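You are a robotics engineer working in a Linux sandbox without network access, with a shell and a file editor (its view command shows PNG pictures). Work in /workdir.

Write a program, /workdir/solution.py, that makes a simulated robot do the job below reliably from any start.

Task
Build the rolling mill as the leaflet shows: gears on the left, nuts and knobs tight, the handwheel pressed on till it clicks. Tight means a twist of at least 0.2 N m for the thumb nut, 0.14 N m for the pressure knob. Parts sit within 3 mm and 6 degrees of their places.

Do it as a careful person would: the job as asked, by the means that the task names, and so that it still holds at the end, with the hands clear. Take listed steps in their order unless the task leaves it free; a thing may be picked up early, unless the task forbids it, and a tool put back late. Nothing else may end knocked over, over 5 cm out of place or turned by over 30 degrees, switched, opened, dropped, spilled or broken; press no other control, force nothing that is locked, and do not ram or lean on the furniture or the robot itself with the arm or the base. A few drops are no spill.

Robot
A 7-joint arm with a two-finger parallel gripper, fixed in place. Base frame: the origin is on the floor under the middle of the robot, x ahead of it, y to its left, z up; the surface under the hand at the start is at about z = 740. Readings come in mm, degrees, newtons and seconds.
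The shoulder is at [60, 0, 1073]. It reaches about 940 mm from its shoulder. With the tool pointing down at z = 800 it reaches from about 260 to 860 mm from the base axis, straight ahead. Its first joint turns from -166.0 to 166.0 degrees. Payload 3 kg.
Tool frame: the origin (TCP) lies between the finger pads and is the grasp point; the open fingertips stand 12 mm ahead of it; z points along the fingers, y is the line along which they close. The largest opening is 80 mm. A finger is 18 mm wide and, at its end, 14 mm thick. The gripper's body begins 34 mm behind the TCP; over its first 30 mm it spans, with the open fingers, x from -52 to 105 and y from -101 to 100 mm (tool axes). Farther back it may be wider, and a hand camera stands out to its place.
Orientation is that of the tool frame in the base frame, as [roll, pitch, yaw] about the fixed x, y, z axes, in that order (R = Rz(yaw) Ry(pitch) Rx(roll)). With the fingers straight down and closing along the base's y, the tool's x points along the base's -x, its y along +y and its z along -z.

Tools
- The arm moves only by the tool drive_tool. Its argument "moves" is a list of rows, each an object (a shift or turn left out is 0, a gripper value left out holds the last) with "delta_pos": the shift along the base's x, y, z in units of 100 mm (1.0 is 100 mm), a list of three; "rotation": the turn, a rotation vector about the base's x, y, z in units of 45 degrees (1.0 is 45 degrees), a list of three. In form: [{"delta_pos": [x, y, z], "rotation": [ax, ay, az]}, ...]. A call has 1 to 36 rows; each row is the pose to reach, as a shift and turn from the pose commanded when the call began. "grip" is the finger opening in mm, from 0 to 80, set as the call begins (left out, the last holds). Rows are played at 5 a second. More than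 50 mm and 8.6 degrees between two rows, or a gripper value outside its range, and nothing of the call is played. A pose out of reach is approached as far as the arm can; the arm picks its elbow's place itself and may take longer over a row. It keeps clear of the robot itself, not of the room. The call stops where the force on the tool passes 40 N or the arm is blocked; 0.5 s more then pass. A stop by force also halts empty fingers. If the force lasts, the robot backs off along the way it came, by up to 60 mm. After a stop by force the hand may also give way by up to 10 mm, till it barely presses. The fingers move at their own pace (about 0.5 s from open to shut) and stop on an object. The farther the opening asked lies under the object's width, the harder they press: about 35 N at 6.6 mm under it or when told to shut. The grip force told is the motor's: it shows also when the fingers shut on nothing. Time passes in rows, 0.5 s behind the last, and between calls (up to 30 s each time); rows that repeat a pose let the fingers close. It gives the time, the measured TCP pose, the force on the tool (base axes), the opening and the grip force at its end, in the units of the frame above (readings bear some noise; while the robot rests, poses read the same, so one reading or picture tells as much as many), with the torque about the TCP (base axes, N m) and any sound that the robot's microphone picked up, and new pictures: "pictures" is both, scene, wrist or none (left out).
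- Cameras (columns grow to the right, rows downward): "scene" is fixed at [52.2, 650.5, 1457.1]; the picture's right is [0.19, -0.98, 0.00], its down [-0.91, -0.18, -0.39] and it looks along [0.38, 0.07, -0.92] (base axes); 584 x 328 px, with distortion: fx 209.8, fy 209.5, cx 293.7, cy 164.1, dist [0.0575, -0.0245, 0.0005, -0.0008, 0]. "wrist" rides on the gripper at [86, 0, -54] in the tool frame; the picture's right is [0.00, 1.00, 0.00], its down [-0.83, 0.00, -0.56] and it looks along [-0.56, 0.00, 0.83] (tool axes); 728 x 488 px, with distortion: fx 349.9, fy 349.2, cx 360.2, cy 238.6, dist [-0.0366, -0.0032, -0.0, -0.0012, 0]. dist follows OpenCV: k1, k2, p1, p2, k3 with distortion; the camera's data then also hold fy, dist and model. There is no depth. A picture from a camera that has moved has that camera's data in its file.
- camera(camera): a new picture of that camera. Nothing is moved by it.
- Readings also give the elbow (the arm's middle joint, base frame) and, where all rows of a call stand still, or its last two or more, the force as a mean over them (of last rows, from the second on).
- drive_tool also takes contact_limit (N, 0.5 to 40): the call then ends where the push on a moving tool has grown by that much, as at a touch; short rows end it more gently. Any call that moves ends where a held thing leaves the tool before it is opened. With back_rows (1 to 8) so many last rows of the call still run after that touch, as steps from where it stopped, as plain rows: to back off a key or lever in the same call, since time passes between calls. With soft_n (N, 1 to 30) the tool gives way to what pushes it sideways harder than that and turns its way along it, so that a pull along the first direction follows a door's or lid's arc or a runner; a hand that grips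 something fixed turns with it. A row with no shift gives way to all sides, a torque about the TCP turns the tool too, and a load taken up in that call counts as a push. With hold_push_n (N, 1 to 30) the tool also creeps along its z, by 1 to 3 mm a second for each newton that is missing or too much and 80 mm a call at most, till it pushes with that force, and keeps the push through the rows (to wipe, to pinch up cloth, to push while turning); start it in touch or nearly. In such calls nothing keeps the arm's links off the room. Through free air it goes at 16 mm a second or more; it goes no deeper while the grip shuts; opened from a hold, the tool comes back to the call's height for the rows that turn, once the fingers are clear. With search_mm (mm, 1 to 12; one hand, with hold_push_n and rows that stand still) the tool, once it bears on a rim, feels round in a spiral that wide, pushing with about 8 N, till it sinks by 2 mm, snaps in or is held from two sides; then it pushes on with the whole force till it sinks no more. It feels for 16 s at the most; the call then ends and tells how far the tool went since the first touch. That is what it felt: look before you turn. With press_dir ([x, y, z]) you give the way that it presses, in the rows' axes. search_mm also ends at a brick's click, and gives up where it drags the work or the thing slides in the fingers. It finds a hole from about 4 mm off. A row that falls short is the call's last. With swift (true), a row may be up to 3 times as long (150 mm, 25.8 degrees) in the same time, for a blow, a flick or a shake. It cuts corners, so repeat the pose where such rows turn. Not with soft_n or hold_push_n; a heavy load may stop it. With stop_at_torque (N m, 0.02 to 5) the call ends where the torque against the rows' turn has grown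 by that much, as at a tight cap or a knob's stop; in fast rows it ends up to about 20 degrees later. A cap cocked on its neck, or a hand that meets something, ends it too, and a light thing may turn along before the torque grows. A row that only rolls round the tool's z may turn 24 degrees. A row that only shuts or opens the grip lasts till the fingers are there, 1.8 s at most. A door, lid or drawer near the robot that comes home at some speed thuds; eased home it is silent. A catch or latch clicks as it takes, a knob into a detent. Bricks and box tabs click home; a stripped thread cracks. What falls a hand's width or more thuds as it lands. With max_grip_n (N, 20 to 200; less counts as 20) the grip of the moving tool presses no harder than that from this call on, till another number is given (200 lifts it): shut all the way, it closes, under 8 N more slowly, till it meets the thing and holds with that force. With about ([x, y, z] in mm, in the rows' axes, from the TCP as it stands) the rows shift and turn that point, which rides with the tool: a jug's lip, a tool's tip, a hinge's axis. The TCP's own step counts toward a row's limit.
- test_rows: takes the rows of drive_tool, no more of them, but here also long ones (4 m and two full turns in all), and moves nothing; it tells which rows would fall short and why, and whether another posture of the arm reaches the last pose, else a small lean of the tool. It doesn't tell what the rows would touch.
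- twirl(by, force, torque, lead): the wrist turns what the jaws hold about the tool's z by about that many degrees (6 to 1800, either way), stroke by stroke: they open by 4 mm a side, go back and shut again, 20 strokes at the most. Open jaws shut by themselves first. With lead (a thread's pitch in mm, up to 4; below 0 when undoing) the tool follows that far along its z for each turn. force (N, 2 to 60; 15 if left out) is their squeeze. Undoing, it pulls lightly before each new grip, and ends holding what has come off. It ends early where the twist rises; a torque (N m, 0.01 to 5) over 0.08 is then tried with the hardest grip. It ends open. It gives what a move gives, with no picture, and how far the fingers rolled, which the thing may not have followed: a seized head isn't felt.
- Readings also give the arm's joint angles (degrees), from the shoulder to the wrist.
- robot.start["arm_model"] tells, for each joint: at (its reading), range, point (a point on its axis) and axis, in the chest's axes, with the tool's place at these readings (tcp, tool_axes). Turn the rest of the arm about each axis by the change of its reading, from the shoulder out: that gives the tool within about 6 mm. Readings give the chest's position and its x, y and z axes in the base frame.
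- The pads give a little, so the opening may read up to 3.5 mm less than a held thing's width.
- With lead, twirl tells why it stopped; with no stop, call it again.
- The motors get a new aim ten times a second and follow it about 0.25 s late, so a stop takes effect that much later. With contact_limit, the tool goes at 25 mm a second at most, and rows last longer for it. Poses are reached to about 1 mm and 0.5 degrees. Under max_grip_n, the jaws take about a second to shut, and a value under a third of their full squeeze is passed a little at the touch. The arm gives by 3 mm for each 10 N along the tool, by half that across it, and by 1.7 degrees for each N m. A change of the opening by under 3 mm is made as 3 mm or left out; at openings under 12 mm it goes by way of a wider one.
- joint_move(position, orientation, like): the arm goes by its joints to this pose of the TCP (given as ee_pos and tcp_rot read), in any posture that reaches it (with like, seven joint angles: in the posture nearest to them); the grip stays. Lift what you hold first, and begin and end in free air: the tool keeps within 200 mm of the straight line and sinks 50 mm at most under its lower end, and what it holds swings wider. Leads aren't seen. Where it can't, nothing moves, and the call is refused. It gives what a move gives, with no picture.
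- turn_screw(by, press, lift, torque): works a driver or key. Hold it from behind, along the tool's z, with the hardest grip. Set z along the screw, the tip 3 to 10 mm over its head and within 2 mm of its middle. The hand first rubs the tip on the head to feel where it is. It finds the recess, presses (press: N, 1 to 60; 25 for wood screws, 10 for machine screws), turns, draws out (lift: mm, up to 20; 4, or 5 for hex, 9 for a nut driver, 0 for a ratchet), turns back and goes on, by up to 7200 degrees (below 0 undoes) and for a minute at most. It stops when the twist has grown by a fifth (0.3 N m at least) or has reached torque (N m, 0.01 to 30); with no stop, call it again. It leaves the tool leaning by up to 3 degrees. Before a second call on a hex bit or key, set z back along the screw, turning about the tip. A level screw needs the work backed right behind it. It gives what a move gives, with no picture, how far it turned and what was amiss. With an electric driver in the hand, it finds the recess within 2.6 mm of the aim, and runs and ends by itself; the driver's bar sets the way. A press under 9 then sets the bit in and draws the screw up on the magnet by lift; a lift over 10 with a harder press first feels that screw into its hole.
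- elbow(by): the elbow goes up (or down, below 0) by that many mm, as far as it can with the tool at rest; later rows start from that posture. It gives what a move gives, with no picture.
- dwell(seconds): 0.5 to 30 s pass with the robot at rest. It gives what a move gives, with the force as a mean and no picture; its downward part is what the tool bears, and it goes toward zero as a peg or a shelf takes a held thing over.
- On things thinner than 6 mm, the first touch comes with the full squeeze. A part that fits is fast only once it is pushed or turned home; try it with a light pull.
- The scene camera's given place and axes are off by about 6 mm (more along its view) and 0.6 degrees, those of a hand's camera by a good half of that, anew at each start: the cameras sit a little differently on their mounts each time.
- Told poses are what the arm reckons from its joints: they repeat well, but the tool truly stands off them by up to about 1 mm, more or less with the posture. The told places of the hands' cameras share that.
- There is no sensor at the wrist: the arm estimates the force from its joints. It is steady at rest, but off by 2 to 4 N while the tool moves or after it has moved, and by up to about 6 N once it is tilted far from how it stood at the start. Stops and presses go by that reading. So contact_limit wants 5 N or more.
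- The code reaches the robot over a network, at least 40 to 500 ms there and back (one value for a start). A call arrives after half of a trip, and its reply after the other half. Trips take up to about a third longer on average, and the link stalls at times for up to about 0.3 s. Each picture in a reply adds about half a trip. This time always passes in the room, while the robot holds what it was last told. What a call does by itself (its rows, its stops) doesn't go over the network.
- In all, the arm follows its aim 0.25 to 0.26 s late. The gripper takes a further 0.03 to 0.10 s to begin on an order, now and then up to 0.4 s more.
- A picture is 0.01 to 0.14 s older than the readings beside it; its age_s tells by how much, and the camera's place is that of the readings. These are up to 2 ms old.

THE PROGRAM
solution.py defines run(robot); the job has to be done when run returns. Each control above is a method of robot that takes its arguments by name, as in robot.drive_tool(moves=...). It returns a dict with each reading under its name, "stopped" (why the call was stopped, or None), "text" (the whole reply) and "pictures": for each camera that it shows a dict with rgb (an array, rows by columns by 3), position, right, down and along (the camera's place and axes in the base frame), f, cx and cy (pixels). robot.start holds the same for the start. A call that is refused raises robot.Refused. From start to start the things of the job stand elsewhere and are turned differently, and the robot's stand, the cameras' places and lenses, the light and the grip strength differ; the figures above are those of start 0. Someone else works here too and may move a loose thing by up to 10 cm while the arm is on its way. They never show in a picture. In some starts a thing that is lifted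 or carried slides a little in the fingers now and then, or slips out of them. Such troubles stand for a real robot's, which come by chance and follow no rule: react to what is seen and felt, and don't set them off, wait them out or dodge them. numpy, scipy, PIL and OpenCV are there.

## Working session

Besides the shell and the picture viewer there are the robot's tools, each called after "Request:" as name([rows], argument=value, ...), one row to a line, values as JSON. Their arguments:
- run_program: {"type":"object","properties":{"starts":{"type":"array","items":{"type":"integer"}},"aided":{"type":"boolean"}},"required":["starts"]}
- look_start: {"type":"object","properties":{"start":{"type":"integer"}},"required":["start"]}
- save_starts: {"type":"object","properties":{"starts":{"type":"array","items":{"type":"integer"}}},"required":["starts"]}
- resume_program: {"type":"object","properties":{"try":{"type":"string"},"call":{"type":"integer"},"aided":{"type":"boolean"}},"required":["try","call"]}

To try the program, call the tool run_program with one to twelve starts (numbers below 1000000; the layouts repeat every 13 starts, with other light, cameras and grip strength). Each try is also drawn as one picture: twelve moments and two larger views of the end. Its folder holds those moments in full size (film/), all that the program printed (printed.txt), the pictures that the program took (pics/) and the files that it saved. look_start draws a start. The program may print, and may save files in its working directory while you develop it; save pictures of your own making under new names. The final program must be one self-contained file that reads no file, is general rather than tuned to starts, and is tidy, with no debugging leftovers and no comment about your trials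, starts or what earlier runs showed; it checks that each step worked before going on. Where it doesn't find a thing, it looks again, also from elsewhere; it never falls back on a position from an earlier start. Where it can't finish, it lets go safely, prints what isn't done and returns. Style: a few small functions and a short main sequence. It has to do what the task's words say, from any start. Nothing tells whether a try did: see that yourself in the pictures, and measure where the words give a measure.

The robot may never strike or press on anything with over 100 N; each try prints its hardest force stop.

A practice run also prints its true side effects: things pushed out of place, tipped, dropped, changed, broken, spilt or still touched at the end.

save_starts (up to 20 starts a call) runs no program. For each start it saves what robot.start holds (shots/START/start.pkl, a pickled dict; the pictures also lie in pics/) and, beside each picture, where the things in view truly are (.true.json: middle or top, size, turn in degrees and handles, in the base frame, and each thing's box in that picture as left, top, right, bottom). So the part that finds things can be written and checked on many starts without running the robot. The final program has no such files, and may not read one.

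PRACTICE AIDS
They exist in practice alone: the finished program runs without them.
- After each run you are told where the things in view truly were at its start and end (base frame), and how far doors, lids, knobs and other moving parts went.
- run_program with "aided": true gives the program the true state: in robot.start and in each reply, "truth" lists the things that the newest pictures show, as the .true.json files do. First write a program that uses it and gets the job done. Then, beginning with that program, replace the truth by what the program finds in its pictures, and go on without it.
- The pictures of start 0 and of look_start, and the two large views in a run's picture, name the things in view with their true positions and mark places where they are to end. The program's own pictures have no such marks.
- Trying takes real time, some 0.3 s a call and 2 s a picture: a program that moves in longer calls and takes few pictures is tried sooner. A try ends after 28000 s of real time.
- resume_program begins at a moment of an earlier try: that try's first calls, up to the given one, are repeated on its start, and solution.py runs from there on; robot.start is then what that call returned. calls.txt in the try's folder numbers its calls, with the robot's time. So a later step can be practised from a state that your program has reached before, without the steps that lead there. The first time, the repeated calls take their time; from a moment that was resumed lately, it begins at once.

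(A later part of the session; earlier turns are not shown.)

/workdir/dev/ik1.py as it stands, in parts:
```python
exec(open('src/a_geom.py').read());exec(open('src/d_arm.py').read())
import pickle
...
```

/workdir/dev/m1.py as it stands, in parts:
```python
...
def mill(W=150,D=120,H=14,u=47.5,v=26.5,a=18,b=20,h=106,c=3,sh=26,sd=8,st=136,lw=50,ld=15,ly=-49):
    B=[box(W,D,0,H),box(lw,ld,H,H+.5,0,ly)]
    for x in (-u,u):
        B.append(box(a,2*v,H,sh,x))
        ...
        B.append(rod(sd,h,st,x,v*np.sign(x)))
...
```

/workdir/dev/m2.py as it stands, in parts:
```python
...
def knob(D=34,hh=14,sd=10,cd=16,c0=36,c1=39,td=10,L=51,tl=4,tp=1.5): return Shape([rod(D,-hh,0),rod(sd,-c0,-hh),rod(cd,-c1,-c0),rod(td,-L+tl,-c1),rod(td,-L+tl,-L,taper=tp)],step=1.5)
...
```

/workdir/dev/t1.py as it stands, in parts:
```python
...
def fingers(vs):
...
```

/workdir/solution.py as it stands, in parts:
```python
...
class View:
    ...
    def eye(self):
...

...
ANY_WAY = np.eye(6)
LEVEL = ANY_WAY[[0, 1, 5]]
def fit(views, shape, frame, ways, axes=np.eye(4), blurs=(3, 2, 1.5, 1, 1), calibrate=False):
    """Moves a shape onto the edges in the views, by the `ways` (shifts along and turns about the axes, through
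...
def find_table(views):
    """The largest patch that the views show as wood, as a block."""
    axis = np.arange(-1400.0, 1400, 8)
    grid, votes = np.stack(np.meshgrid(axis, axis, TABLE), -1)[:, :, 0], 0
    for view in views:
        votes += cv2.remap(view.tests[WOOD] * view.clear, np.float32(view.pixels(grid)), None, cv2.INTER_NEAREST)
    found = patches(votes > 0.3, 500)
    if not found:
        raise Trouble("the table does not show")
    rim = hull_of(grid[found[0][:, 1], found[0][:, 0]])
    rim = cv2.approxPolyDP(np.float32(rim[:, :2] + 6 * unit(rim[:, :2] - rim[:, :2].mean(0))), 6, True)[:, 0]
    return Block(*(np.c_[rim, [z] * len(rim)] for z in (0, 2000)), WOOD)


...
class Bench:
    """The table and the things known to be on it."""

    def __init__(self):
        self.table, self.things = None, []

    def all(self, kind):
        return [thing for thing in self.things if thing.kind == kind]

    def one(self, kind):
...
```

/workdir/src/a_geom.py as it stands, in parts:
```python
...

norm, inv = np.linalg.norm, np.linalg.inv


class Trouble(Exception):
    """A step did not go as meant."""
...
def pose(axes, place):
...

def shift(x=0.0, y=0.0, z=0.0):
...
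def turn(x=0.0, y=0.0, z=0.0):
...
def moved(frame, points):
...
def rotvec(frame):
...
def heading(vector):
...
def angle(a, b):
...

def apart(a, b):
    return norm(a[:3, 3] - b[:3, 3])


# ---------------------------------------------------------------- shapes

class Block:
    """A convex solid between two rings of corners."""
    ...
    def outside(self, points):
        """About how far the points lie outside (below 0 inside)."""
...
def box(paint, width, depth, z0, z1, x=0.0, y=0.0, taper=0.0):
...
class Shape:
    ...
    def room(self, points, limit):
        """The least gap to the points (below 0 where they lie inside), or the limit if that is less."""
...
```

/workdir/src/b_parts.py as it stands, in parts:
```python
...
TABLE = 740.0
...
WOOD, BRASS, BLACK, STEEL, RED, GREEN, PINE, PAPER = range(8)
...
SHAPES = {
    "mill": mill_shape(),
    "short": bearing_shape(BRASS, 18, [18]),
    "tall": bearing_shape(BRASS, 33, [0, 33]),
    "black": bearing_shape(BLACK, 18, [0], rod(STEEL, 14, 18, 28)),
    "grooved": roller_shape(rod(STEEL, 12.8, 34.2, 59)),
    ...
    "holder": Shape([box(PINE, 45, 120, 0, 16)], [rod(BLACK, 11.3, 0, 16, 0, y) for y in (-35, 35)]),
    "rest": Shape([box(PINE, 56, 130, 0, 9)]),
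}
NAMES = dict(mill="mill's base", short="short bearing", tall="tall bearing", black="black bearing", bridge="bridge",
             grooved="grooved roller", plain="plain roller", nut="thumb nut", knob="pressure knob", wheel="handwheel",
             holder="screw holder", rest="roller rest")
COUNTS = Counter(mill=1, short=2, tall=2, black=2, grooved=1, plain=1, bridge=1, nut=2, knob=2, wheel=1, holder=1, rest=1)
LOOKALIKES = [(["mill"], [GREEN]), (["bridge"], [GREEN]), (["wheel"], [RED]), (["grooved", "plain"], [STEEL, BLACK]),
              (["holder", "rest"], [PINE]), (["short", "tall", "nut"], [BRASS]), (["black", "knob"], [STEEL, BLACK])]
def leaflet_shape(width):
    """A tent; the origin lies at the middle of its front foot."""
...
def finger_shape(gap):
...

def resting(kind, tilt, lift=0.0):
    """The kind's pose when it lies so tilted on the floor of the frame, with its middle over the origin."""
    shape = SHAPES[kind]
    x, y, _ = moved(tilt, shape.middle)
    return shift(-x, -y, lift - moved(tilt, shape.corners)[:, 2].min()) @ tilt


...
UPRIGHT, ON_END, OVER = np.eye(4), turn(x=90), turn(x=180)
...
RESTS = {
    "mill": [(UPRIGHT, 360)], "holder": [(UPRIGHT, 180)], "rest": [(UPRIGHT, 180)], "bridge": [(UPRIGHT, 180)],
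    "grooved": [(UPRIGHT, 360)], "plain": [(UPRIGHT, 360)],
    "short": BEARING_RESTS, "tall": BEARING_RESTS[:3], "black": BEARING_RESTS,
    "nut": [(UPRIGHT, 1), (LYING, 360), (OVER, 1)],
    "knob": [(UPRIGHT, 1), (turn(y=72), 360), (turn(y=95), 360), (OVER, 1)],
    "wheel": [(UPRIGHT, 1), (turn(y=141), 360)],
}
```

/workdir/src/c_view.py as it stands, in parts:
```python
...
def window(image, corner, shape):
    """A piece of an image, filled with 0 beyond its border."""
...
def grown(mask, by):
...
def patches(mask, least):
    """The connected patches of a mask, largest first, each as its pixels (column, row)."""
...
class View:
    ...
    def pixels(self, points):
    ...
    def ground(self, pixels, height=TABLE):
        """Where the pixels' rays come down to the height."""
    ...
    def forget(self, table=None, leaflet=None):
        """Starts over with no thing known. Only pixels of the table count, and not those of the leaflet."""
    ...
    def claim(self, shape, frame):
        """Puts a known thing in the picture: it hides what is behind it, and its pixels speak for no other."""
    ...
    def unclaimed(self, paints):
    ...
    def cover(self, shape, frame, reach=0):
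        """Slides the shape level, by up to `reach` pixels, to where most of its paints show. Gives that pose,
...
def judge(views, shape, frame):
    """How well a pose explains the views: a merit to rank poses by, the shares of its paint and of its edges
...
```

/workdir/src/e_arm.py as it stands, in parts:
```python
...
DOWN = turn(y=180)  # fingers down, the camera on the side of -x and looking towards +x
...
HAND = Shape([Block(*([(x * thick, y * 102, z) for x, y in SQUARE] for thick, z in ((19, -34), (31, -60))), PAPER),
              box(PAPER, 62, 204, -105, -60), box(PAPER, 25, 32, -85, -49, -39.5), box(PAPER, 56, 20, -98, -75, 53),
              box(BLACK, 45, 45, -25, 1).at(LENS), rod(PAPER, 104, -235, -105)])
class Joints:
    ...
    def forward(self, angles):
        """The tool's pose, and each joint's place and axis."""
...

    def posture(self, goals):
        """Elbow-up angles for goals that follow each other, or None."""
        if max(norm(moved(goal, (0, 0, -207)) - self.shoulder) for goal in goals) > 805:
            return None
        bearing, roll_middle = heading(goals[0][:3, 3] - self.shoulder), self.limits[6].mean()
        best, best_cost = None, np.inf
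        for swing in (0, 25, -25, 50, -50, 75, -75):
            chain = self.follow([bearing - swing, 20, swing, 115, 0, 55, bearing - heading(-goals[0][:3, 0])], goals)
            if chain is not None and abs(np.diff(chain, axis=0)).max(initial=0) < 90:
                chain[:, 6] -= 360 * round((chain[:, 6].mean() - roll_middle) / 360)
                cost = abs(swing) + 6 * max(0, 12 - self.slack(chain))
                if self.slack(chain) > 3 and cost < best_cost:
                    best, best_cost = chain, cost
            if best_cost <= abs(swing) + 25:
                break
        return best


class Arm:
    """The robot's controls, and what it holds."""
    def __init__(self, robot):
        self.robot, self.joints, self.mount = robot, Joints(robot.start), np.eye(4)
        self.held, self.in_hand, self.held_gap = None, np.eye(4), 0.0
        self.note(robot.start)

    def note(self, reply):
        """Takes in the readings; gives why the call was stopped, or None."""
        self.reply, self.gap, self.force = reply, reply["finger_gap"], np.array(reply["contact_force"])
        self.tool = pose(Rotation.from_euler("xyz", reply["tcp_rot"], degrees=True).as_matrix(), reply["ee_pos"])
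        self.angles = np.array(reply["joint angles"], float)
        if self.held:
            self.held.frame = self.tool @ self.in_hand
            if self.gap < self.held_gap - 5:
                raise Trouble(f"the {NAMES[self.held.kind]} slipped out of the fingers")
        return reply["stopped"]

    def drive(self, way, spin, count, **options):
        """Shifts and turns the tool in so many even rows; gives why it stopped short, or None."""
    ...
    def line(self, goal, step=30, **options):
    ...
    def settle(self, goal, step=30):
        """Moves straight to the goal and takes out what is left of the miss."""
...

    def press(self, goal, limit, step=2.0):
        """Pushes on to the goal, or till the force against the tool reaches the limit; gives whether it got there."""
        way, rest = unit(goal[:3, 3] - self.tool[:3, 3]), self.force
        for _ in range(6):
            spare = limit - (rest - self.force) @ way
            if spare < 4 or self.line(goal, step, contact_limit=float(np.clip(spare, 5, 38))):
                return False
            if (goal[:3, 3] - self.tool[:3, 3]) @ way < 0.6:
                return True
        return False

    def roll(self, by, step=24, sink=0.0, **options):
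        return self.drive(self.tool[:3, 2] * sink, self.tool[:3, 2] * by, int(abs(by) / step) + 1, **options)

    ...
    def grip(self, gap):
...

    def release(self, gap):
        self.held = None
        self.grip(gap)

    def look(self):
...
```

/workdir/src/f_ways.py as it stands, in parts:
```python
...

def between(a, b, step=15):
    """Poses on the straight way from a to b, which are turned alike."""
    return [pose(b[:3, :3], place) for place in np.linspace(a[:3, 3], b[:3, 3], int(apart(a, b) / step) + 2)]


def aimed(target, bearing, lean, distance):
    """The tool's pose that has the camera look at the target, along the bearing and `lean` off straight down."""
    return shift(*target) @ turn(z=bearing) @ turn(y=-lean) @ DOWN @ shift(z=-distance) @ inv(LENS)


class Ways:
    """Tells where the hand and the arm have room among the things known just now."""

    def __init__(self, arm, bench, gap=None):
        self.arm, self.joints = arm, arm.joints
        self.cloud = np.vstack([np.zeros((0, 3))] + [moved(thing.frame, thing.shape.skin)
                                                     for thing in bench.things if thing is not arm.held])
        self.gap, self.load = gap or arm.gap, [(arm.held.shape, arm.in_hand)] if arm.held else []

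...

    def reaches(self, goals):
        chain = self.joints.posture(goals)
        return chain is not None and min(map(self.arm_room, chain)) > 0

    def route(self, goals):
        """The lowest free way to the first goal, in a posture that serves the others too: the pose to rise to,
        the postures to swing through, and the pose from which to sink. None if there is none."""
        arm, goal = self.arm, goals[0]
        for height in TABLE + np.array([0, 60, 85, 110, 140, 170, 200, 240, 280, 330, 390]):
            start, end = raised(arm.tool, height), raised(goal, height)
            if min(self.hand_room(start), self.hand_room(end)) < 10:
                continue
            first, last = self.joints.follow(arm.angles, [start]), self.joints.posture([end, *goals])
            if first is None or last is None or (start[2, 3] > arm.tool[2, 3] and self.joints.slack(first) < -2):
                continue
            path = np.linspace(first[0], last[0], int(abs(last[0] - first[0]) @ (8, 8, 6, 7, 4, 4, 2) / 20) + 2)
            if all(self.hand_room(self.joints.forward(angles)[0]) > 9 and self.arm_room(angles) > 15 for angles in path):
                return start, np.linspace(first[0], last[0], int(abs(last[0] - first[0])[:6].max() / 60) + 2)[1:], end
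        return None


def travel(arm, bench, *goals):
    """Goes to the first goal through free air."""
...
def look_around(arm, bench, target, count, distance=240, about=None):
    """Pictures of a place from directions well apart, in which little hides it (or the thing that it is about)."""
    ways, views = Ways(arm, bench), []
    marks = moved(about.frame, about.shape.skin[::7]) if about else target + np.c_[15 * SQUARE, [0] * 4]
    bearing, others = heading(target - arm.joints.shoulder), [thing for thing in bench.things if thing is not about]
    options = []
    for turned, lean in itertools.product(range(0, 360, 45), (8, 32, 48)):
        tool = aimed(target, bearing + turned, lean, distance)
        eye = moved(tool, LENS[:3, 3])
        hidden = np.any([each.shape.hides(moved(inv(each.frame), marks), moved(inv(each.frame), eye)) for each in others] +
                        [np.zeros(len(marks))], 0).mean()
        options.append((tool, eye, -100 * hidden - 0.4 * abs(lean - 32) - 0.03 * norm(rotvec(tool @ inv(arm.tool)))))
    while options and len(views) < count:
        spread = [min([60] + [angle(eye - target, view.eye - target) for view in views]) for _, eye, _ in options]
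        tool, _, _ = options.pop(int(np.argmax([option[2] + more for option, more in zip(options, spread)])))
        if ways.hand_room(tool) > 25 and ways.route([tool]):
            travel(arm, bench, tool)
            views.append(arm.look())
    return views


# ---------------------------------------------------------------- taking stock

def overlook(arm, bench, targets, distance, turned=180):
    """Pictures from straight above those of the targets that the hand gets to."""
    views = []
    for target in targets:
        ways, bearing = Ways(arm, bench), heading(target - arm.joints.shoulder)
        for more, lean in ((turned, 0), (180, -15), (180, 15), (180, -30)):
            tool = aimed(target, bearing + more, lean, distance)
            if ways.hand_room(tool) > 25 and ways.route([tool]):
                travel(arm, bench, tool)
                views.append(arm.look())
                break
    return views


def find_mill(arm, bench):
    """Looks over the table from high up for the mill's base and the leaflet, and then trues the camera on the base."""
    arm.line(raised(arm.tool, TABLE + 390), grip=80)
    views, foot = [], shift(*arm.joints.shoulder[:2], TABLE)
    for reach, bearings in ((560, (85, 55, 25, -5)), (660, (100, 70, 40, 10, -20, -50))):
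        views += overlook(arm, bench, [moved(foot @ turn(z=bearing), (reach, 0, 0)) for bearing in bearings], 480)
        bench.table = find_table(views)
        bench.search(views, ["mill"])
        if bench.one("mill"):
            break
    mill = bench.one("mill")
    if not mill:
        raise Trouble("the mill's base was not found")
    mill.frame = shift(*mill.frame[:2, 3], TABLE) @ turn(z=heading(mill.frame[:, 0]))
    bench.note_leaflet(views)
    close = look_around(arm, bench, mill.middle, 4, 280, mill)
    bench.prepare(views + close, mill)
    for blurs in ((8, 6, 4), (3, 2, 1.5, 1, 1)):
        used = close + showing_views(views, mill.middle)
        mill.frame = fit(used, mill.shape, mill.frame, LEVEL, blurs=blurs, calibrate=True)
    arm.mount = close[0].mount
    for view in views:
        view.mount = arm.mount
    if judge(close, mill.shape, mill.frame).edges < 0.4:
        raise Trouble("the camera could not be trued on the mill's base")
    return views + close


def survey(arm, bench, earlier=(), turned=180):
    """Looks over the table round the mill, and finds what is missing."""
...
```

```bash
cd /workdir; python3 - <<'E'
import re
def sub(f,a,b,n=1):
    s=open(f).read(); assert s.count(a)>=1,(f,a); open(f,'w').write(s.replace(a,b) if n==0 else s.replace(a,b,n))
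sub('src/a_geom.py','norm, inv = np.linalg.norm, np.linalg.inv\n','norm, inv = np.linalg.norm, np.linalg.inv\ncv2.setNumThreads(1)\n')
sub('src/a_geom.py','''def apart(a, b):
    return norm(a[:3, 3] - b[:3, 3])
''','''def apart(a, b):
    return norm(a[:3, 3] - b[:3, 3])


def askew(a, b):
    return angle(a[:3, 2], b[:3, 2])
''')
sub('src/b_parts.py','box(PINE, 56, 130, 0, 9)','box(PINE, 56, 130, 0, 7.6)')
sub('src/b_parts.py','''def resting(kind, tilt, lift=0.0):
    """The kind's pose when it lies so tilted on the floor of the frame, with its middle over the origin."""
    shape = SHAPES[kind]
    x, y, _ = moved(tilt, shape.middle)
    return shift(-x, -y, lift - moved(tilt, shape.corners)[:, 2].min()) @ tilt
''','''def resting(kind, tilt):
    """The kind's pose when it lies so tilted on the floor of the frame, with its middle over the origin."""
    shape = SHAPES[kind]
    x, y, _ = moved(tilt, shape.middle)
    return shift(-x, -y, -moved(tilt, shape.corners)[:, 2].min()) @ tilt
''')
sub('src/b_parts.py','''    "wheel": [(UPRIGHT, 1), (turn(y=141), 360)],
}
''','''    "wheel": [(UPRIGHT, 1), (turn(y=141), 360)],
}
PROPPED = dict(grooved=6.0, plain=6.0, knob=4.3)  # how high the rest and the holder carry an upright part

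# The turns that leave each kind as it was.
HALF_TURNS, SPINS = [UPRIGHT, turn(z=180)], [turn(z=by) for by in range(0, 360, 15)]
ROLLS = [turn(x=by) for by in range(0, 360, 4)]
ALIKE = dict(short=HALF_TURNS, black=HALF_TURNS, bridge=HALF_TURNS, nut=SPINS, knob=SPINS, wheel=SPINS,
             tall=HALF_TURNS + [shift(z=33) @ OVER @ half for half in HALF_TURNS], grooved=ROLLS, plain=ROLLS)
''')
E
cat > src/d_bench.py <<'E'


# ---------------------------------------------------------------- what stands on the table

@dataclass(eq=False)
class Thing:
    kind: str
    frame: np.ndarray
    shape: Shape
    loose: bool = True

    @property
    def middle(self):
        return moved(self.frame, self.shape.middle)

    @property
    def rank(self):
        """The number of the way that it lies in its kind's list."""
        return int(np.argmin([angle(abs(tilt[2, :3]) * (1, 1, np.sign(tilt[2, 2])), self.up) for tilt, _ in RESTS[self.kind]]))

    @property
    def up(self):
        """Which way is up in its own frame, as far as that tells the ways to lie apart."""
        x, y, z = self.frame[2, :3]
        if ALIKE.get(self.kind) is SPINS:
            return np.array([np.hypot(x, y), 0, z])
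        return np.array([abs(x), abs(y), abs(z) if self.kind == "tall" else z])

    def meets(self, other):
        return any(a.shape.room(moved(inv(a.frame), b.middle[None]), 4) < 4 for a, b in ((self, other), (other, self)))


def floor_plan(views, test):
    """The outline of the largest patch at the table's height that passes a test of how often it looks
    like wood and like paper; None if there is none."""
    axis = np.arange(-1300.0, 1300, 5)
    grid, votes = np.stack(np.meshgrid(axis, axis, TABLE), -1)[:, :, 0], 0
    for view in views:
        marks = np.dstack([view.tests[WOOD] > 130, grown(view.tests[PAPER] > 130, 1), view.clear]) & view.clear[..., None]
        votes += cv2.remap(np.uint8(marks), np.float32(view.pixels(grid)), None, cv2.INTER_NEAREST)
    found = patches(test(*(votes[..., i] / (votes[..., 2] + 0.1) for i in (0, 1)), grid), 400)
    if found:
        spots = grid[found[0][:, 1], found[0][:, 0]]
        return spots[ConvexHull(spots[:, :2]).vertices]
    return None


def find_table(views):
    rim = floor_plan(views, lambda wood, paper, grid: wood > 0.55)
    if rim is None:
        raise Trouble("the table does not show")
    rim = cv2.approxPolyDP(np.float32(rim[:, :2]), 5, True)[:, 0]
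    return Block(*(np.c_[rim, [z] * len(rim)] for z in (0, 2000)), WOOD)


def find_leaflet(views, table, mill):
    """Finds the leaflet by its foot: the longest straight border of its paper on the side of the mill."""
    rim = floor_plan(views, lambda wood, paper, grid: (paper > 0.4) & (wood < 0.15) & (table.outside(grid) < -15))
    if rim is None:
        return None
    feet = []
    for yaw in heading(mill.frame[:, 0]) + np.arange(-45, 45.0):
        local = moved(turn(z=-yaw), rim)
        depth = local[:, 1] - local[:, 1].min()
        along = local[depth < 14, 0]
        foot = turn(z=yaw) @ shift((along.min() + along.max()) / 2, local[:, 1].min(), TABLE)
        feet.append((np.ptp(along) - 4 * depth[depth < 14].max(), np.ptp(along), foot))
    _, width, foot = max(feet, key=lambda each: each[0])
    return Thing("leaflet", foot, leaflet_shape(width + 12), loose=False)


def showing_views(views, point):
    """The nearest views in which the point lies well inside the picture and off the fingers."""
    showing = [view for view in views if window(np.uint8(view.clear), view.pixels(point) - 12, (25, 25)).all()]
    return sorted(showing, key=lambda view: norm(view.eye - point))[:4]


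def guesses(view, kind, patch):
    """For each way that the kind can lie, the poses that cover the patch best."""
    shape, reach = SHAPES[kind], int(np.ptp(patch, axis=0).max() / 3) + 4
    for tilt, period in RESTS[kind]:
        rest = shift(z=TABLE + PROPPED.get(kind, 0) * (tilt is UPRIGHT)) @ resting(kind, tilt)
        spot = view.ground(patch.mean(0), moved(rest, shape.middle)[2])[0]
        tries = [view.cover(shape, shift(*spot[:2]) @ turn(z=yaw) @ rest, reach) for yaw in range(0, period, 15)]
        for frame, gain, area in sorted(tries, key=lambda each: -each[1])[:3]:
            if gain > 0.35 * area > 0:
                yield Thing(kind, frame, shape)


def refit(views, thing, freely=True):
    """Fits a thing level, and then freely if that makes a clear difference for the better; gives the verdict."""
    thing.frame = fit(views, thing.shape, thing.frame, LEVEL)
    verdict = judge(views, thing.shape, thing.frame)
    if freely and len(views) > 1:
        frame = fit(views, thing.shape, thing.frame, ANY_WAY)
        better = judge(views, thing.shape, frame)
        if better.merit > 1.08 * abs(verdict.merit) and (abs(frame - thing.frame)[2, 3] > 2.5 or askew(frame, thing.frame) > 6):
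            thing.frame, verdict = frame, better
    return verdict


def borne_out(thing, verdict):
    return verdict.paint > 0.5 and verdict.edges > 0.42 and verdict.area > 0.5 * thing.shape.face


def explain(views, rivals):
    """The one of the rival guesses that the views bear out best, or None. Tumbled parts need more to speak for them."""
    def odds(thing):
        return 1 if thing.rank <= (thing.kind == "knob") else 0.88

    views = showing_views(views, np.median([thing.middle for thing in rivals], 0)) if rivals else []
    if not views:
        return None
    rivals.sort(key=lambda thing: -odds(thing) * sum(view.cover(thing.shape, thing.frame, 3)[1] for view in views))
    rivals = sorted(rivals[:8], key=lambda thing: -odds(thing) * refit(views, thing, False).merit)
    verdict, thing = max(((refit(views, thing), thing) for thing in rivals[:3]), key=lambda each: each[0].merit * odds(each[1]))
    return thing if borne_out(thing, verdict) else None


def lookalikes(kind):
    return next(kinds for kinds, _ in LOOKALIKES if kind in kinds)


class Bench:
    """The table and the things known to be on it."""

    def __init__(self):
        self.table, self.things = None, []

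    def all(self, kind):
        return [thing for thing in self.things if thing.kind == kind]

    def one(self, kind):
        return next(iter(self.all(kind)), None)

    def loose(self, *kinds):
        return [thing for thing in self.things if thing.loose and (thing.kind in kinds or not kinds)]

    def missing(self):
        return list(COUNTS - Counter(thing.kind for thing in self.things))

    def drop(self, *things):
        self.things = [thing for thing in self.things if thing not in things]

    def prepare(self, views, *skipped):
        for view in views:
            view.forget(self.table, self.one("leaflet"))
            for thing in self.things:
                if thing not in skipped and thing.kind != "leaflet":
                    view.claim(thing.shape, thing.frame)

    def note_leaflet(self, views):
        self.drop(self.one("leaflet"))
        self.things += filter(None, [find_leaflet(views, self.table, self.one("mill"))])

    def search(self, views, wanted=tuple(COUNTS)):
        """Looks for those of the wanted kinds that are missing: the large ones first, and first in patches that show whole."""
        self.prepare(views)
        for (kinds, paints), whole, view in itertools.product(LOOKALIKES, (True, False), views):
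            if not set(kinds) & set(wanted) & set(self.missing()):
                continue
            least = 0.25 * min(SHAPES[kind].face for kind in kinds) * (view.focal[0] / (view.eye[2] - TABLE)) ** 2
            border = grown(np.pad(~view.clear[1:-1, 1:-1], 1, constant_values=True), 3)
            for patch in patches(view.unclaimed(paints), least):
                if border[patch[:, 1], patch[:, 0]].any() != whole:
                    thing = explain(views, [guess for kind in kinds for guess in guesses(view, kind, patch)])
                    if thing and not any(thing.meets(other) for other in self.things):
                        self.things.append(thing)
                        for each in views:
                            each.claim(thing.shape, thing.frame)

    def update(self, views):
        """Drops the loose things that the views show to be gone, and looks for what is missing."""
        self.prepare(views, *self.loose("rest", "holder", *ALIKE))
        for thing in self.loose():
            showing = showing_views(views, thing.middle)
            if showing and thing.kind != "rest":
                verdict = judge(showing, thing.shape, thing.frame)
                if verdict.area > 0.7 * thing.shape.face and verdict.paint < 0.3:
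                    self.drop(thing)
        self.search(views)

    def review(self, views, thing):
        """Decides afresh what stands in a thing's place, and how; gives that, or None."""
        self.drop(thing)
        self.prepare(views)
        rivals = [guess for view in views for kind in lookalikes(thing.kind)
                  for guess in guesses(view, kind, view.pixels(moved(thing.frame, thing.shape.skin)))]
        found = explain(views, [thing] + rivals)
        self.things += filter(None, [found])
        return found
E
python3 - <<'E'
def sub(f,a,b,n=1):
    s=open(f).read(); assert s.count(a)>=1,(f,a); open(f,'w').write(s.replace(a,b,n))
f='/workdir/src/e_arm.py'
sub(f,'''        self.held, self.in_hand, self.held_gap = None, np.eye(4), 0.0
''','''        self.held, self.in_hand, self.held_gap, self.sounds = None, np.eye(4), 0.0, ""
''')
sub(f,'''        self.angles = np.array(reply["joint angles"], float)
''','''        self.angles, self.sounds = np.array(reply["joint angles"], float), self.sounds + str(reply.get("heard") or "")
''')
s=open(f).read()
a=s.index('    def press('); b=s.index('    def roll(')
s=s[:a]+'''    def press(self, way, distance, limit, step=2.0):
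        """Pushes on along the way, till the force against the tool reaches the limit, and eases off; gives the distance left."""
        start, rest, left = self.tool[:3, 3], self.force, distance
        for _ in range(6):
            spare, before = limit - (rest - self.force) @ way, left
            if spare < 4 or left < 0.6:
                break
            stopped = self.drive(way * left, np.zeros(3), int(left / step) + 1, contact_limit=float(np.clip(spare, 5, 38)))
            left = distance - (self.tool[:3, 3] - start) @ way
            if stopped and before - left < 1:
                break
        push = (rest - self.force) @ way
        if push > 7:
            self.drive(-way * 0.25 * push, np.zeros(3), 2)
        return left

'''+s[b:]
s=s.replace('''    def release(self, gap):''','''    def hold(self, thing, width):
        """Shuts the fingers on a thing of that width."""
        self.grip(0)
        if abs(self.gap - width) > 2.5:
            raise Trouble(f"the fingers did not close on the {NAMES[thing.kind]}")
        self.held, self.in_hand, self.held_gap = thing, inv(self.tool) @ thing.frame, self.gap
        self.in_hand[1, 3] -= 0

    def release(self, gap):''')
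open(f,'w').write(s)
E
grep -n "heard" runs/02[0-3]*/printed.txt | head -5; cat runs/023_start12/calls.txt | tail -12 | cut -c1-250
```

```text
runs/023_start12/printed.txt:55:push [92.3  0.4 76.4] F [ 3.4 -5.1  1. ] gap 23.5 heard: snap
466 824.7 s drive_tool
467 825.7 s drive_tool
468 826.6 s drive_tool
469 827.8 s drive_tool
470 828.8 s drive_tool
471 828.8 s camera
472 828.9 s camera
473 830.7 s drive_tool
474 832.2 s drive_tool
475 832.3 s camera
476 833.9 s drive_tool
477 834.0 s camera
```

```bash
cd /workdir; for r in 020 021 022; do echo "== $r"; sed -n '/^def run/,$p' runs/${r}_start12/solution.py | head -9 | cut -c1-200;  cut -c1-150 runs/${r}_start12/printed.txt | head -12; done
```

```text
== 020
def run(robot):
    a=X(robot,M12); M=a.M
    G=M@shift(SIDE,0,165)@turn(z=180)@DOWN
    a.grip(42); a.settle(G,15); tot=0
    for i in range(14):
        roll(a,-170-a.reply['joint angles'][6]); a.line(shift(z=-.9)@a.tool); a.grip(0); q=a.reply['joint angles'][6]
        roll(a,260,step=16,stop_at_torque=.3); tot+=a.reply['joint angles'][6]-q; s=a.reply['stopped']; a.s(f'turn {tot:.0f}'); a.grip(42); print(tr(a,'pressure knob',800))
        if s: break
    for T in (.3,.35,.4,.5):
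turn 259 [ 47.3   0.4 164. ] F [-0.1  0.2  1.9] gap 0.0
[([514.0, 110.0, 869.0], -53.0, 74)]
turn 518 [ 47.8   0.7 164.3] F [-1.  -0.4  5.2] gap 0.0
[([513.0, 126.0, 869.0], -103.0, 74)]
turn 777 [ 47.1   1.2 163.3] F [-0.7 -0.1  5.1] gap 0.0
[([515.0, 128.0, 869.0], -111.0, 74)]
turn 1036 [ 46.8   1.3 163.3] F [1.6 0.1 9.2] gap 0.0
[([515.0, 129.0, 869.0], -112.0, 74)]
turn 1295 [ 47.7   1.7 163.5] F [ 0.  -4.4 10.5] gap 0.0
[([515.0, 128.0, 869.0], -111.0, 74)]
turn 1553 [ 46.9   2.3 164.3] F [-1.  -0.2  5.4] gap 0.0
[([516.0, 130.0, 870.0], -117.0, 74)]
== 021
def run(robot):
    a=X(robot,M12); M=a.M
    G=M@shift(SIDE,0,165)@turn(z=180)@DOWN
    a.grip(46); roll(a,-170-a.reply['joint angles'][6]); G=pose(a.tool[:3,:3],G[:3,3]); G=pose((turn(z=heading(-a.tool[:3,0]))@DOWN)[:3,:3],G[:3,3]); a.settle(shift(z=15)@G); a.settle(G,5); tot=0; a.s
    if a.gap<5: return
    a.line(shift(z=-4)@a.tool,step=1,contact_limit=5); a.s('down'); print(tr(a,'pressure knob',800)); roll(a,260,step=8,max_grip_n=200); a.s('first'); print(tr(a,'pressure knob',800))
    if a.gap<5: return
    a.grip(42)
    for i in range(14):
at [ 47.4   0.4 164.8] F [-1.2 -0.5  2.4] gap 45.4
[([541.0, 115.0, 878.0], -26.0, 51)]
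shut [ 47.4   0.1 165.3] F [-1.  -1.5  1.7] gap 0.0
[([541.0, 114.0, 877.0], -26.0, 51)]
== 022
def run(robot):
    a=X(robot,M12); M=a.M
    print(tr(a,'pressure knob',800))
    for i in range(4):
        robot.dwell(seconds=5); print(tr(a,'pressure knob',800))
[([541.0, 115.0, 878.0], -26.0, 51)]
[([541.0, 115.0, 878.0], -26.0, 51)]
[([541.0, 115.0, 878.0], -26.0, 51)]
[([541.0, 115.0, 878.0], -26.0, 51)]
[([541.0, 115.0, 878.0], -26.0, 51)]
```

```bash
cd /workdir; python3 - <<'E'
f='/workdir/src/e_arm.py'
s=open(f).read()
a=s.index('    def hold('); b=s.index('    def release(')
s=s[:a]+'''    def hold(self, thing, grip):
        """Shuts the fingers on a thing, which they draw into their middle."""
        self.grip(0)
        if abs(self.gap - grip.width) > 2.5:
            raise Trouble(f"the fingers did not close on the {NAMES[thing.kind]}")
        miss = inv(self.tool) @ thing.frame @ grip.tool
        self.in_hand = shift(miss[0, 3], 0, miss[2, 3]) @ turn(y=rotvec(miss)[1]) @ inv(grip.tool)
        self.held, self.held_gap = thing, self.gap

'''+s[b:]
open(f,'w').write(s)
f='/workdir/src/f_ways.py'
s=open(f).read()
a=s.index('def between('); b=s.index('def aimed(')
s=s[:a]+s[b:]
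a=s.index('class Ways:'); b=s.index('    def reaches(')
s=s[:a]+'''def hand_shapes(gap):
    return [(finger_shape(round(gap)), np.eye(4)), (HAND, np.eye(4))]


def headroom(tool, shapes):
    """How far the shapes that ride on the tool stay above the table."""
    return min((shape.corners @ (tool[2] @ frame)[:3]).min() + (tool[2] @ frame)[3] for shape, frame in shapes) - TABLE


class Ways:
    """Tells where the hand and the arm have room among the things known just now."""

    def __init__(self, arm, bench):
        self.arm, self.joints = arm, arm.joints
        self.cloud = np.vstack([np.zeros((0, 3))] + [moved(thing.frame, thing.shape.skin)
                                                     for thing in bench.things if thing is not arm.held])
        self.load = hand_shapes(arm.gap) + ([(arm.held.shape, arm.in_hand)] if arm.held else [])

    def room(self, tool, shapes):
        """The gap that the shapes which ride on the tool leave to the things; the hand's body counts as 3 mm stouter."""
        local = moved(inv(tool), self.cloud[abs(self.cloud - tool[:3, 3]).max(1) < 260])
        return min(shape.room(moved(inv(frame), local), 30) - 3 * (shape is HAND) for shape, frame in shapes)

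    def hand_room(self, tool):
        return min(headroom(tool, self.load), self.room(tool, self.load))

    def arm_room(self, angles):
        """The gap that the forearm and the wrist leave to the table and the things."""
        points = self.joints.forward(angles)[1]
        balls = np.vstack([np.linspace(points[3], points[4], 8), (points[4] + points[6]) / 2])
        tall = self.cloud[self.cloud[:, 2] > balls[:, 2].min() - 110]
        return min(balls[:, 2].min() - TABLE, norm(tall[:, None] - balls, axis=2).min(initial=1e3)) - 58

'''+s[b:]
s=s.replace('''if min(self.hand_room(start), self.hand_room(end)) < 10:''','''if min(self.hand_room(start), self.hand_room(end)) < 14:''')
s=s.replace('''[0]) > 9 and self.arm_room(angles) > 15''','''[0]) > 13 and self.arm_room(angles) > 25''')
s=s.replace('''    close = look_around(arm, bench, mill.middle, 4, 280, mill)
    bench.prepare(views + close, mill)
    for blurs in ((8, 6, 4), (3, 2, 1.5, 1, 1)):
        used = close + showing_views(views, mill.middle)
        mill.frame = fit(used, mill.shape, mill.frame, LEVEL, blurs=blurs, calibrate=True)
    arm.mount = close[0].mount
    for view in views:
        view.mount = arm.mount
    if judge(close, mill.shape, mill.frame).edges < 0.4:
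        raise Trouble("the camera could not be trued on the mill's base")
    return views + close
''','''    return views


def true_camera(arm, bench, views):
    """Fits the mill's base and the camera's mount together, from all sides and from where the hand will work."""
    mill = bench.one("mill")
    around, close = look_around(arm, bench, mill.middle, 4, 280, mill), []
    for yaw in range(0, 360, 90):
        tool = mill.frame @ turn(z=yaw) @ shift(-15, 0, 175) @ DOWN
        if Ways(arm, bench).route([tool]):
            travel(arm, bench, tool)
            close.append(arm.look())
    bench.prepare(views + around + close, mill)
    used = around + showing_views(views, mill.middle)
    for more, blurs in (([], (8, 6, 4, 4, 3, 2, 2, 2, 1.5)), (close, (4, 3, 2, 2, 1.5, 1.5, 1, 1, 1))):
        for view in more:
            view.mount = around[0].mount
        mill.frame = fit(used + more, mill.shape, mill.frame, LEVEL, blurs=blurs, calibrate=True)
    arm.mount = around[0].mount
    for view in views:
        view.mount = arm.mount
    if judge(around, mill.shape, mill.frame).edges < 0.4:
        raise Trouble("the camera could not be trued on the mill's base")
    return around
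''')
s=s.replace('''for the mill's base and the leaflet, and then trues the camera on the base."""''','''for the mill's base and the leaflet."""''')
s=s.replace('''    mill.frame = shift(*mill.frame[:2, 3], TABLE) @ turn(z=heading(mill.frame[:, 0]))
''','''    mill.frame, mill.loose = shift(*mill.frame[:2, 3], TABLE) @ turn(z=heading(mill.frame[:, 0])), False
''')
s+='''

def locate(arm, bench, kind):
    """A loose part of the kind, as it shows from near by just now, and those views."""
    turns = iter((180, 90, 270))
    for _ in range(9):
        doubtful = [thing for thing in bench.loose(*lookalikes(kind)) if len(bench.all(thing.kind)) > COUNTS[thing.kind]]
        known = sorted(bench.loose(kind), key=lambda thing: (thing.rank, apart(thing.frame, bench.one("mill").frame))) or doubtful
        if not known:
            survey(arm, bench, turned=next(turns, 180))
            continue
        views = look_around(arm, bench, known[0].middle, 2, 210, known[0])
        thing = bench.review(views, known[0])
        bench.update(views)
        if thing and thing.kind == kind:
            return thing, views
        if not thing and not set(known[1:]) >= set(bench.loose(kind)):
            continue
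        if not thing:
            bench.update(look_around(arm, bench, known[0].middle, 2, 380))
    raise Trouble(f"no {NAMES[kind]} was found")
'''
open(f,'w').write(s)
E
cat > src/g_grips.py <<'E'


# ---------------------------------------------------------------- choosing grips and places

Grip = namedtuple("Grip", "tool width cost", defaults=[0])  # the tool's pose in the part's frame, and the width it closes to
Pick = namedtuple("Pick", "frame grip opening")
Place = namedtuple("Place", "base seat entry")  # a part's pose in a thing's frame, and how far from there they first touch
ACROSS, ALONG, HOVER = turn(z=90) @ DOWN, turn(z=180) @ DOWN, 45

ROLLER_GRIPS = [Grip(shift(z=z) @ way, 31.8, 3 * z) for z in (0, 2, 4, 6) for way in (ALONG, DOWN)]
MOUNTING_GRIPS = {
    "short": [Grip(shift(z=14) @ ACROSS, 25)], "tall": [Grip(shift(z=26) @ ACROSS, 25)], "black": [Grip(shift(z=14) @ ACROSS, 25)],
    "grooved": ROLLER_GRIPS, "plain": ROLLER_GRIPS, "bridge": [Grip(shift(z=26.5) @ ALONG, 13.8)],
    "nut": [Grip(shift(z=14) @ ALONG, 25.3)], "knob": [Grip(shift(z=-5) @ ALONG, 32.2)], "wheel": [Grip(shift(z=27) @ ALONG, 23.5)],
}


def bearing_pinches(height, top):
    return [(shift(z=height / 2) @ ACROSS, 25, 12), (shift(z=top / 2) @ ON_END, top, 12),
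            *((shift(x, 0, height / 2), 40, 9) for x in (-11.1, 11.1))]


# Where else a part can be pinched (along the frame's y), how wide it is there, and how far short the fingers may stay.
PINCHES = {
    "short": bearing_pinches(18, 18), "tall": bearing_pinches(33, 33), "black": bearing_pinches(18, 28),
    "grooved": [(UPRIGHT, 31.8, 6)], "plain": [(UPRIGHT, 31.8, 6)], "bridge": [(shift(z=25), 13.8, 6)],
    "nut": [(shift(z=9), 25.3, 12)], "knob": [(shift(z=-6.3), 32.2, 6)], "wheel": [(shift(z=25), 23.5, 6)],
}


@lru_cache
def moving_grips(kind):
    return [Grip(frame @ half @ turn(y=pivot) @ shift(z=-back), width, 2 * back)
            for frame, width, spare in PINCHES[kind] for half in HALF_TURNS for pivot in range(0, 360, 6) for back in range(0, spare + 1, 3)]


def awkward(tool):
    """A cost for the hand's lean, which counts more where one finger is lower than the other."""
    return np.degrees(np.arccos(np.clip(-tool[2, 2], -1, 1))) ** 2 / 40 + 40 * abs(tool[2, 1])


def fits(ways, tool, opening, margin):
    """Whether the open hand can come straight down to the pose."""
    shapes = hand_shapes(opening)
    return headroom(tool, shapes) > 1 and all(ways.room(shift(z=z) @ tool, shapes) > margin for z in (0, 15, 30))


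def picks(ways, thing, grips):
    """The ways to take a thing by one of the grips, the best first."""
    frames = np.array([thing.frame @ alike for alike in ALIKE[thing.kind]])
    options = [(awkward(tool) + grip.cost + 8 * narrower, Pick(frame, grip, grip.width + more), margin)
               for grip in grips for frame, tool in zip(frames, frames @ grip.tool) if tool[2, 2] < -0.4 and abs(tool[2, 1]) < 0.55
               for narrower, (more, margin) in enumerate(((20, 2.2), (12, 2.2), (6, 1.2)))]
    for _, pick, margin in sorted(options, key=lambda option: option[0]):
        tool = pick.frame @ pick.grip.tool
        if ways.joints.near(tool) and fits(ways, tool, pick.opening, margin) and ways.reaches([shift(z=HOVER) @ tool, tool]):
            yield pick


def roomy_spots(ways, bench, near):
    """A few free spots on the table that are easy to reach, the best first."""
    mill, axis = bench.one("mill").frame, np.arange(-400, 401.0, 20)
    spots = moved(mill, np.stack(np.meshgrid(axis, axis[axis < 130], 0), -1).reshape(-1, 3))
    spots = spots[(abs(norm((spots - ways.joints.shoulder)[:, :2], axis=1) - 560) < 130) & (bench.table.outside(spots) < -60)]
    cloud = ways.cloud[ways.cloud[:, 2] < TABLE + 140][::5]
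    room = np.array([(norm(cloud[:, :2] - spot[:2], axis=1) - 0.6 * (cloud[:, 2] - TABLE)).min() for spot in spots])
    merit, found = np.minimum(room, 75) - 0.04 * norm(spots - near, axis=1), []
    for i in np.argsort(-merit):
        if room[i] > 32 and len(found) < 4 and all(norm(spots[i] - spot) > 70 for spot in found):
            found.append(spots[i])
    return found


def places(ways, bench, thing, rank):
    """Where the thing could be set down to lie in the way of that rank; a knob stands upright in the holder."""
    holder, mill = bench.one("holder"), bench.one("mill")
    if thing.kind == "knob" and rank == 0:
        seats = [shift(0, y, 55.5) for y in (-35, 35) if holder]
        return [Place(holder, seat @ spin, 11.7) for seat in seats for spin in SPINS
                if all(apart(holder.frame @ seat, knob.frame) > 25 for knob in bench.all("knob") if knob is not thing)]
    rest = resting(thing.kind, RESTS[thing.kind][rank][0])
    return [Place(None, shift(*spot) @ turn(z=heading(mill.frame[:, 0]) + yaw) @ rest, 0)
            for spot in roomy_spots(ways, bench, thing.middle) for yaw in (0, 180, 90, 270, 45, 135, 225, 315)]


def seat_of(place):
    return place.base.frame @ place.seat if place.base else place.seat


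def place_for(ways, options, grip):
    """The first of the places at which the hand can let go of that grip, or None."""
    for place in options:
        tool = seat_of(place) @ grip.tool
        if ways.joints.near(tool) and fits(ways, tool, grip.width + 14, 3) and ways.reaches([shift(z=HOVER) @ tool, tool]):
            return place
    return None


def plan_move(arm, bench, thing):
    """A pick and a place that leave the thing lying in a handier way, or at least at a handier spot."""
    ways = Ways(arm, bench)
    for rank in range(thing.rank + 1):
        options = places(ways, bench, thing, rank)
        ends = [(grip, seat_of(options[0]) @ grip.tool) for grip in moving_grips(thing.kind) if options]
        grips = [grip._replace(cost=grip.cost + awkward(tool)) for grip, tool in ends
                 if tool[2, 2] < -0.4 and abs(tool[2, 1]) < 0.35 and headroom(tool, hand_shapes(grip.width + 14)) > 1]
        for pick in itertools.islice(picks(ways, thing, grips), 40):
            place = place_for(ways, options, pick.grip)
            if place:
                return pick, place
    raise Trouble(f"the {NAMES[thing.kind]} lies where the hand cannot take it")


# ---------------------------------------------------------------- taking, carrying and setting down

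DOWNWARD = np.array([0, 0, -1.0])


def take(arm, bench, thing, pick, views):
    """Takes a thing up, after a last look from right above it."""
    thing.frame, tool = pick.frame, pick.frame @ pick.grip.tool
    arm.grip(pick.opening)
    travel(arm, bench, shift(z=HOVER) @ tool, tool)
    view = arm.look()
    bench.prepare(views + [view], thing)
    frame = fit([view], thing.shape, thing.frame, LEVEL, blurs=(5, 3, 2, 1.5, 1.5))
    if judge([view], thing.shape, frame).paint < 0.4 or apart(frame, thing.frame) > 4:
        raise Trouble(f"the {NAMES[thing.kind]} is no longer where it was")
    thing.frame = fit(views + [view], thing.shape, frame, LEVEL, blurs=(2, 1.5, 1))
    arm.settle(shift(z=HOVER - 10) @ thing.frame @ pick.grip.tool)
    if arm.press(DOWNWARD, HOVER - 10, 9, 4) > 2:
        raise Trouble(f"the fingers met something on their way to the {NAMES[thing.kind]}")
    arm.hold(thing, pick.grip)
    arm.line(shift(z=30) @ arm.tool, 10)


def check_hold(arm, bench, view):
    """Finds how the held part sits between the fingers; it may have slid down in them."""
    thing, ways = arm.held, ANY_WAY[[0, 2, 4]]
    bench.prepare([view], *bench.things)
    starts = [shift(z=-slide) @ thing.frame for slide in (0, 3, 6, 9, 12)]
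    frames = [fit([view], thing.shape, frame, ways, arm.tool, (4, 3, 2, 2, 1.5, 1.5)) for frame in starts]
    thing.frame = max(frames, key=lambda frame: judge([view], thing.shape, frame).merit)
    arm.in_hand = inv(arm.tool) @ thing.frame


def bring(arm, bench, place):
    """Carries the held part to just before its place, and lines it up by sight."""
    def tool(lead):
        return seat_of(place) @ (shift(z=lead) if place.base else np.eye(4)) @ inv(arm.in_hand)

    travel(arm, bench, tool(place.entry + 16), tool(place.entry))
    view = arm.look()
    check_hold(arm, bench, view)
    if place.base and place.base.loose:
        bench.prepare([view], place.base)
        if not borne_out(place.base, refit([view], place.base)):
            raise Trouble(f"the {NAMES[place.base.kind]} is no longer where it was")
    arm.settle(tool(place.entry + 3), 10)


def let_go(arm, opening, rise=30):
    arm.release(opening)
    arm.line(shift(z=rise) @ arm.tool, 15)


def set_down(arm, bench, place):
    """Sets the held part on the table or stands it in the holder."""
    thing, seat = arm.held, seat_of(place)
    if place.base:
        bring(arm, bench, place)
    else:
        travel(arm, bench, shift(z=20) @ seat @ inv(arm.in_hand), seat @ inv(arm.in_hand))
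    arm.press(DOWNWARD, (thing.frame - seat)[2, 3] + 1.5, 7)
    if place.base and (thing.frame - seat)[2, 3] > place.entry - 3:
        raise Trouble(f"the {NAMES[thing.kind]} did not go into the {NAMES[place.base.kind]}")
    let_go(arm, arm.gap + 14)
    thing.frame = seat


def fetch(arm, bench, kind):
    """Takes a part of the kind in the grip that mounting needs. One that lies badly is first set down better."""
    for _ in range(6):
        thing, views = locate(arm, bench, kind)
        pick = next(picks(Ways(arm, bench), thing, MOUNTING_GRIPS[kind]), None) if thing.rank == 0 else None
        if pick:
            take(arm, bench, thing, pick, views)
            return thing
        pick, place = plan_move(arm, bench, thing)
        take(arm, bench, thing, pick, views)
        set_down(arm, bench, place)
    raise Trouble(f"the {NAMES[kind]} could not be set down handily")
E
python3 - <<'E'
f='/workdir/src/e_arm.py'
s=open(f).read()
s=s.replace('''    def posture(self, goals):
        """Elbow-up angles for goals that follow each other, or None."""
        if max(norm(moved(goal, (0, 0, -207)) - self.shoulder) for goal in goals) > 805:
            return None
''','''    def near(self, goal):
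        """Whether the goal leaves the wrist within the arm's length."""
        return norm(goal[:3, 3] - 207 * goal[:3, 2] - self.shoulder) < 805

    def posture(self, goals):
        """Elbow-up angles for goals that follow each other, or None."""
        if not all(map(self.near, goals)):
            return None
''')
open(f,'w').write(s)
E
cat > dev/p3.py <<'E'
# offline: can every part of a bench be taken?
exec(open('dev/lib.py').read())
def load_bench(s):
    low,things,start=pickle.load(open(f'dev/bench{s}.pkl','rb'))
    b=Bench(); b.table=Block(low,low+(0,0,2000),WOOD)
    b.things=[Thing(k,fr,SHAPES[k] if k!='leaflet' else leaflet_shape(2*h[0]),k not in('mill','leaflet')) for k,fr,h in things]
    class R: pass
    R.start=start
    return Arm(R()),b
if __name__=='__main__':
  for s in map(int,sys.argv[1:]):
    a,b=load_bench(s); print('==',s,b.one('mill').frame[:2,3].round(),round(heading(b.one('mill').frame[:,0])))
    for kind in ('short','grooved','tall','plain','black','bridge','nut','knob','wheel'):
        for t in sorted(b.loose(kind),key=lambda t:t.rank):
            t0=time.time(); r=norm(t.middle[:2]-(60,0)); out=[]
            for i in range(4):
                p=next(picks(Ways(a,b),t,MOUNTING_GRIPS[kind]),None) if t.rank==0 else None
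                if p: T=p.frame@p.grip.tool; out.append(f'direct+{p.opening-p.grip.width:.0f} t{askew(T,DOWN):.0f} c{p.grip.cost}'); break
                try: p,pl=plan_move(a,b,t)
                except Trouble as e: out.append('NOPLAN'); break
                T=p.frame@p.grip.tool; G=seat_of(pl)@p.grip.tool
                out.append(f'move w{p.grip.width}+{p.opening-p.grip.width:.0f} t{askew(T,DOWN):.0f}/{T[2,0]:.1f}->{askew(G,DOWN):.0f}/{G[2,0]:.1f} {"holder" if pl.base else G[:2,3].round()}'); t.frame=seat_of(pl)
            if out!=['direct+20 t0 c0']: print('  ',kind,round(r),out,f'{time.time()-t0:.1f}s')
            b.drop(t)
E
export OMP_NUM_THREADS=1; time python3 dev/p3.py 15 17 18 19 20 21 22
```

```text
== 15 [259. 562.] -45
   black 729 ['move w40+20 t2/-0.0->0/-0.0 [-32. 626.]', 'direct+20 t0 c0'] 0.1s
   nut 524 ['move w25.3+20 t2/-0.0->0/-0.0 [  4. 590.]', 'direct+20 t0 c0'] 0.1s
   knob 536 ['direct+20 t1 c0'] 0.0s
   knob 535 ['move w32.2+20 t38/0.6->36/-0.6 holder', 'direct+20 t0 c0'] 0.0s
== 17 [363. 597.] -45
   short 650 ['move w25+20 t1/-0.0->0/-0.0 [236. 470.]', 'direct+20 t0 c0'] 0.1s
   plain 820 ['direct+6 t12 c18'] 0.3s
   black 777 ['move w25+6 t1/0.0->0/-0.0 [250. 456.]', 'direct+20 t0 c0'] 0.8s
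   nut 611 ['move w25.3+20 t3/-0.0->0/-0.0 [ 94. 612.]', 'direct+20 t0 c0'] 0.1s
   nut 660 ['move w25.3+20 t2/-0.0->0/-0.0 [137. 626.]', 'direct+20 t0 c0'] 0.1s
   knob 723 ['move w32.2+20 t36/0.6->36/-0.6 holder', 'direct+20 t0 c0'] 0.0s
== 18 [259. 562.] -45
   short 730 ['move w40+20 t1/-0.0->0/-0.0 [576. 415.]', 'direct+20 t0 c0'] 0.1s
   tall 488 ['move w40+20 t0/-0.0->0/-0.0 [ 11. 641.]', 'direct+20 t0 c0'] 0.2s
   plain 811 ['direct+20 t8 c18'] 0.1s
   black 706 ['move w40+20 t0/-0.0->0/-0.0 [ 53. 655.]', 'direct+20 t0 c0'] 0.1s
   nut 486 ['move w25.3+20 t1/-0.0->0/-0.0 [132. 435.]', 'direct+20 t0 c0'] 0.1s
   knob 493 ['direct+20 t1 c0'] 0.0s
   knob 422 ['NOPLAN'] 0.9s
== 19 [223. 597.] -45
   short 717 ['move w40+20 t3/0.0->0/-0.0 [102. 464.]', 'direct+20 t0 c0'] 0.1s
   grooved 819 ['direct+6 t12 c18'] 0.4s
   tall 789 ['move w40+20 t1/0.0->0/-0.0 [-26. 676.]', 'direct+20 t0 c0'] 0.1s
   black 808 ['move w25+20 t6/0.1->6/0.1 [-32. 683.]', 'direct+20 t0 c0'] 0.1s
   knob 762 ['move w32.2+20 t36/0.6->36/-0.6 holder', 'direct+20 t0 c0'] 0.0s
   knob 531 ['move w32.2+20 t36/0.6->36/-0.6 holder', 'direct+20 t0 c0'] 0.0s
== 20 [259. 561.] -45
   short 584 ['move w25+20 t1/0.0->0/-0.0 [-52. 675.]', 'direct+20 t0 c0'] 0.1s
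   tall 637 ['direct+20 t2 c0'] 0.0s
   tall 500 ['move w40+20 t1/-0.0->0/-0.0 [ 39. 612.]', 'direct+20 t0 c0'] 0.1s
   black 696 ['move w25+20 t5/-0.1->6/-0.1 [ 60. 646.]', 'direct+20 t0 c0'] 0.2s
   black 339 ['direct+20 t6 c0'] 0.0s
   bridge 652 ['move w13.8+20 t6/-0.1->6/-0.1 [372. 307.]', 'direct+20 t0 c0'] 0.2s
   nut 493 ['move w25.3+20 t2/0.0->0/-0.0 [  4. 561.]', 'direct+20 t0 c0'] 0.1s
   knob 566 ['move w32.2+20 t16/-0.1->6/-0.1 [512. 478.]', 'move w32.2+20 t36/0.6->36/-0.6 holder', 'direct+20 t0 c0'] 0.8s
   knob 350 ['move w32.2+20 t36/0.6->36/-0.6 holder', 'direct+20 t0 c0'] 0.0s
   wheel 502 ['direct+20 t1 c0'] 0.0s
== 21 [580. 165.] -90
   short 342 ['move w25+20 t1/-0.0->0/-0.0 [400. 266.]', 'direct+20 t0 c0'] 0.1s
   black 395 ['move w40+20 t0/0.0->0/-0.0 [ 459. -163.]', 'direct+20 t0 c0'] 0.1s
   nut 536 ['move w25.3+20 t3/-0.0->0/-0.0 [420. 306.]', 'direct+20 t0 c0'] 0.1s
   nut 448 ['move w25.3+20 t5/-0.0->0/-0.0 [400. 266.]', 'direct+20 t0 c0'] 0.4s
   knob 701 ['move w32.2+20 t36/0.6->36/-0.6 holder', 'direct+20 t0 c0'] 0.0s
   knob 502 ['move w32.2+12 t30/-0.5->42/0.7 holder', 'direct+20 t0 c0'] 0.2s
== 22 [580. 314.] -90
   short 481 ['move w25+20 t2/-0.0->0/-0.0 [400. 574.]', 'direct+20 t0 c0'] 0.1s
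   tall 540 ['move w40+20 t0/-0.0->0/-0.0 [400. 586.]', 'direct+20 t0 c0'] 0.1s
   tall 731 ['move w40+20 t3/0.0->0/-0.0 [400. 326.]', 'direct+20 t0 c0'] 0.1s
   plain 813 ['direct+6 t12 c18'] 0.4s
   black 367 ['move w40+20 t2/-0.0->0/-0.0 [400. 326.]', 'direct+20 t0 c0'] 0.1s
   bridge 631 ['direct+20 t1 c0'] 0.0s
   nut 563 ['move w25.3+20 t2/0.0->0/-0.0 [400. 554.]', 'direct+20 t0 c0'] 0.1s
   knob 555 ['direct+20 t3 c0'] 0.0s
   knob 500 ['move w32.2+20 t6/-0.1->18/0.3 [660.  76.]', 'move w32.2+20 t36/0.6->34/-0.6 holder', 'direct+20 t2 c0'] 0.2s
real	0m9.070s
user	0m8.860s
sys	0m0.074s
```

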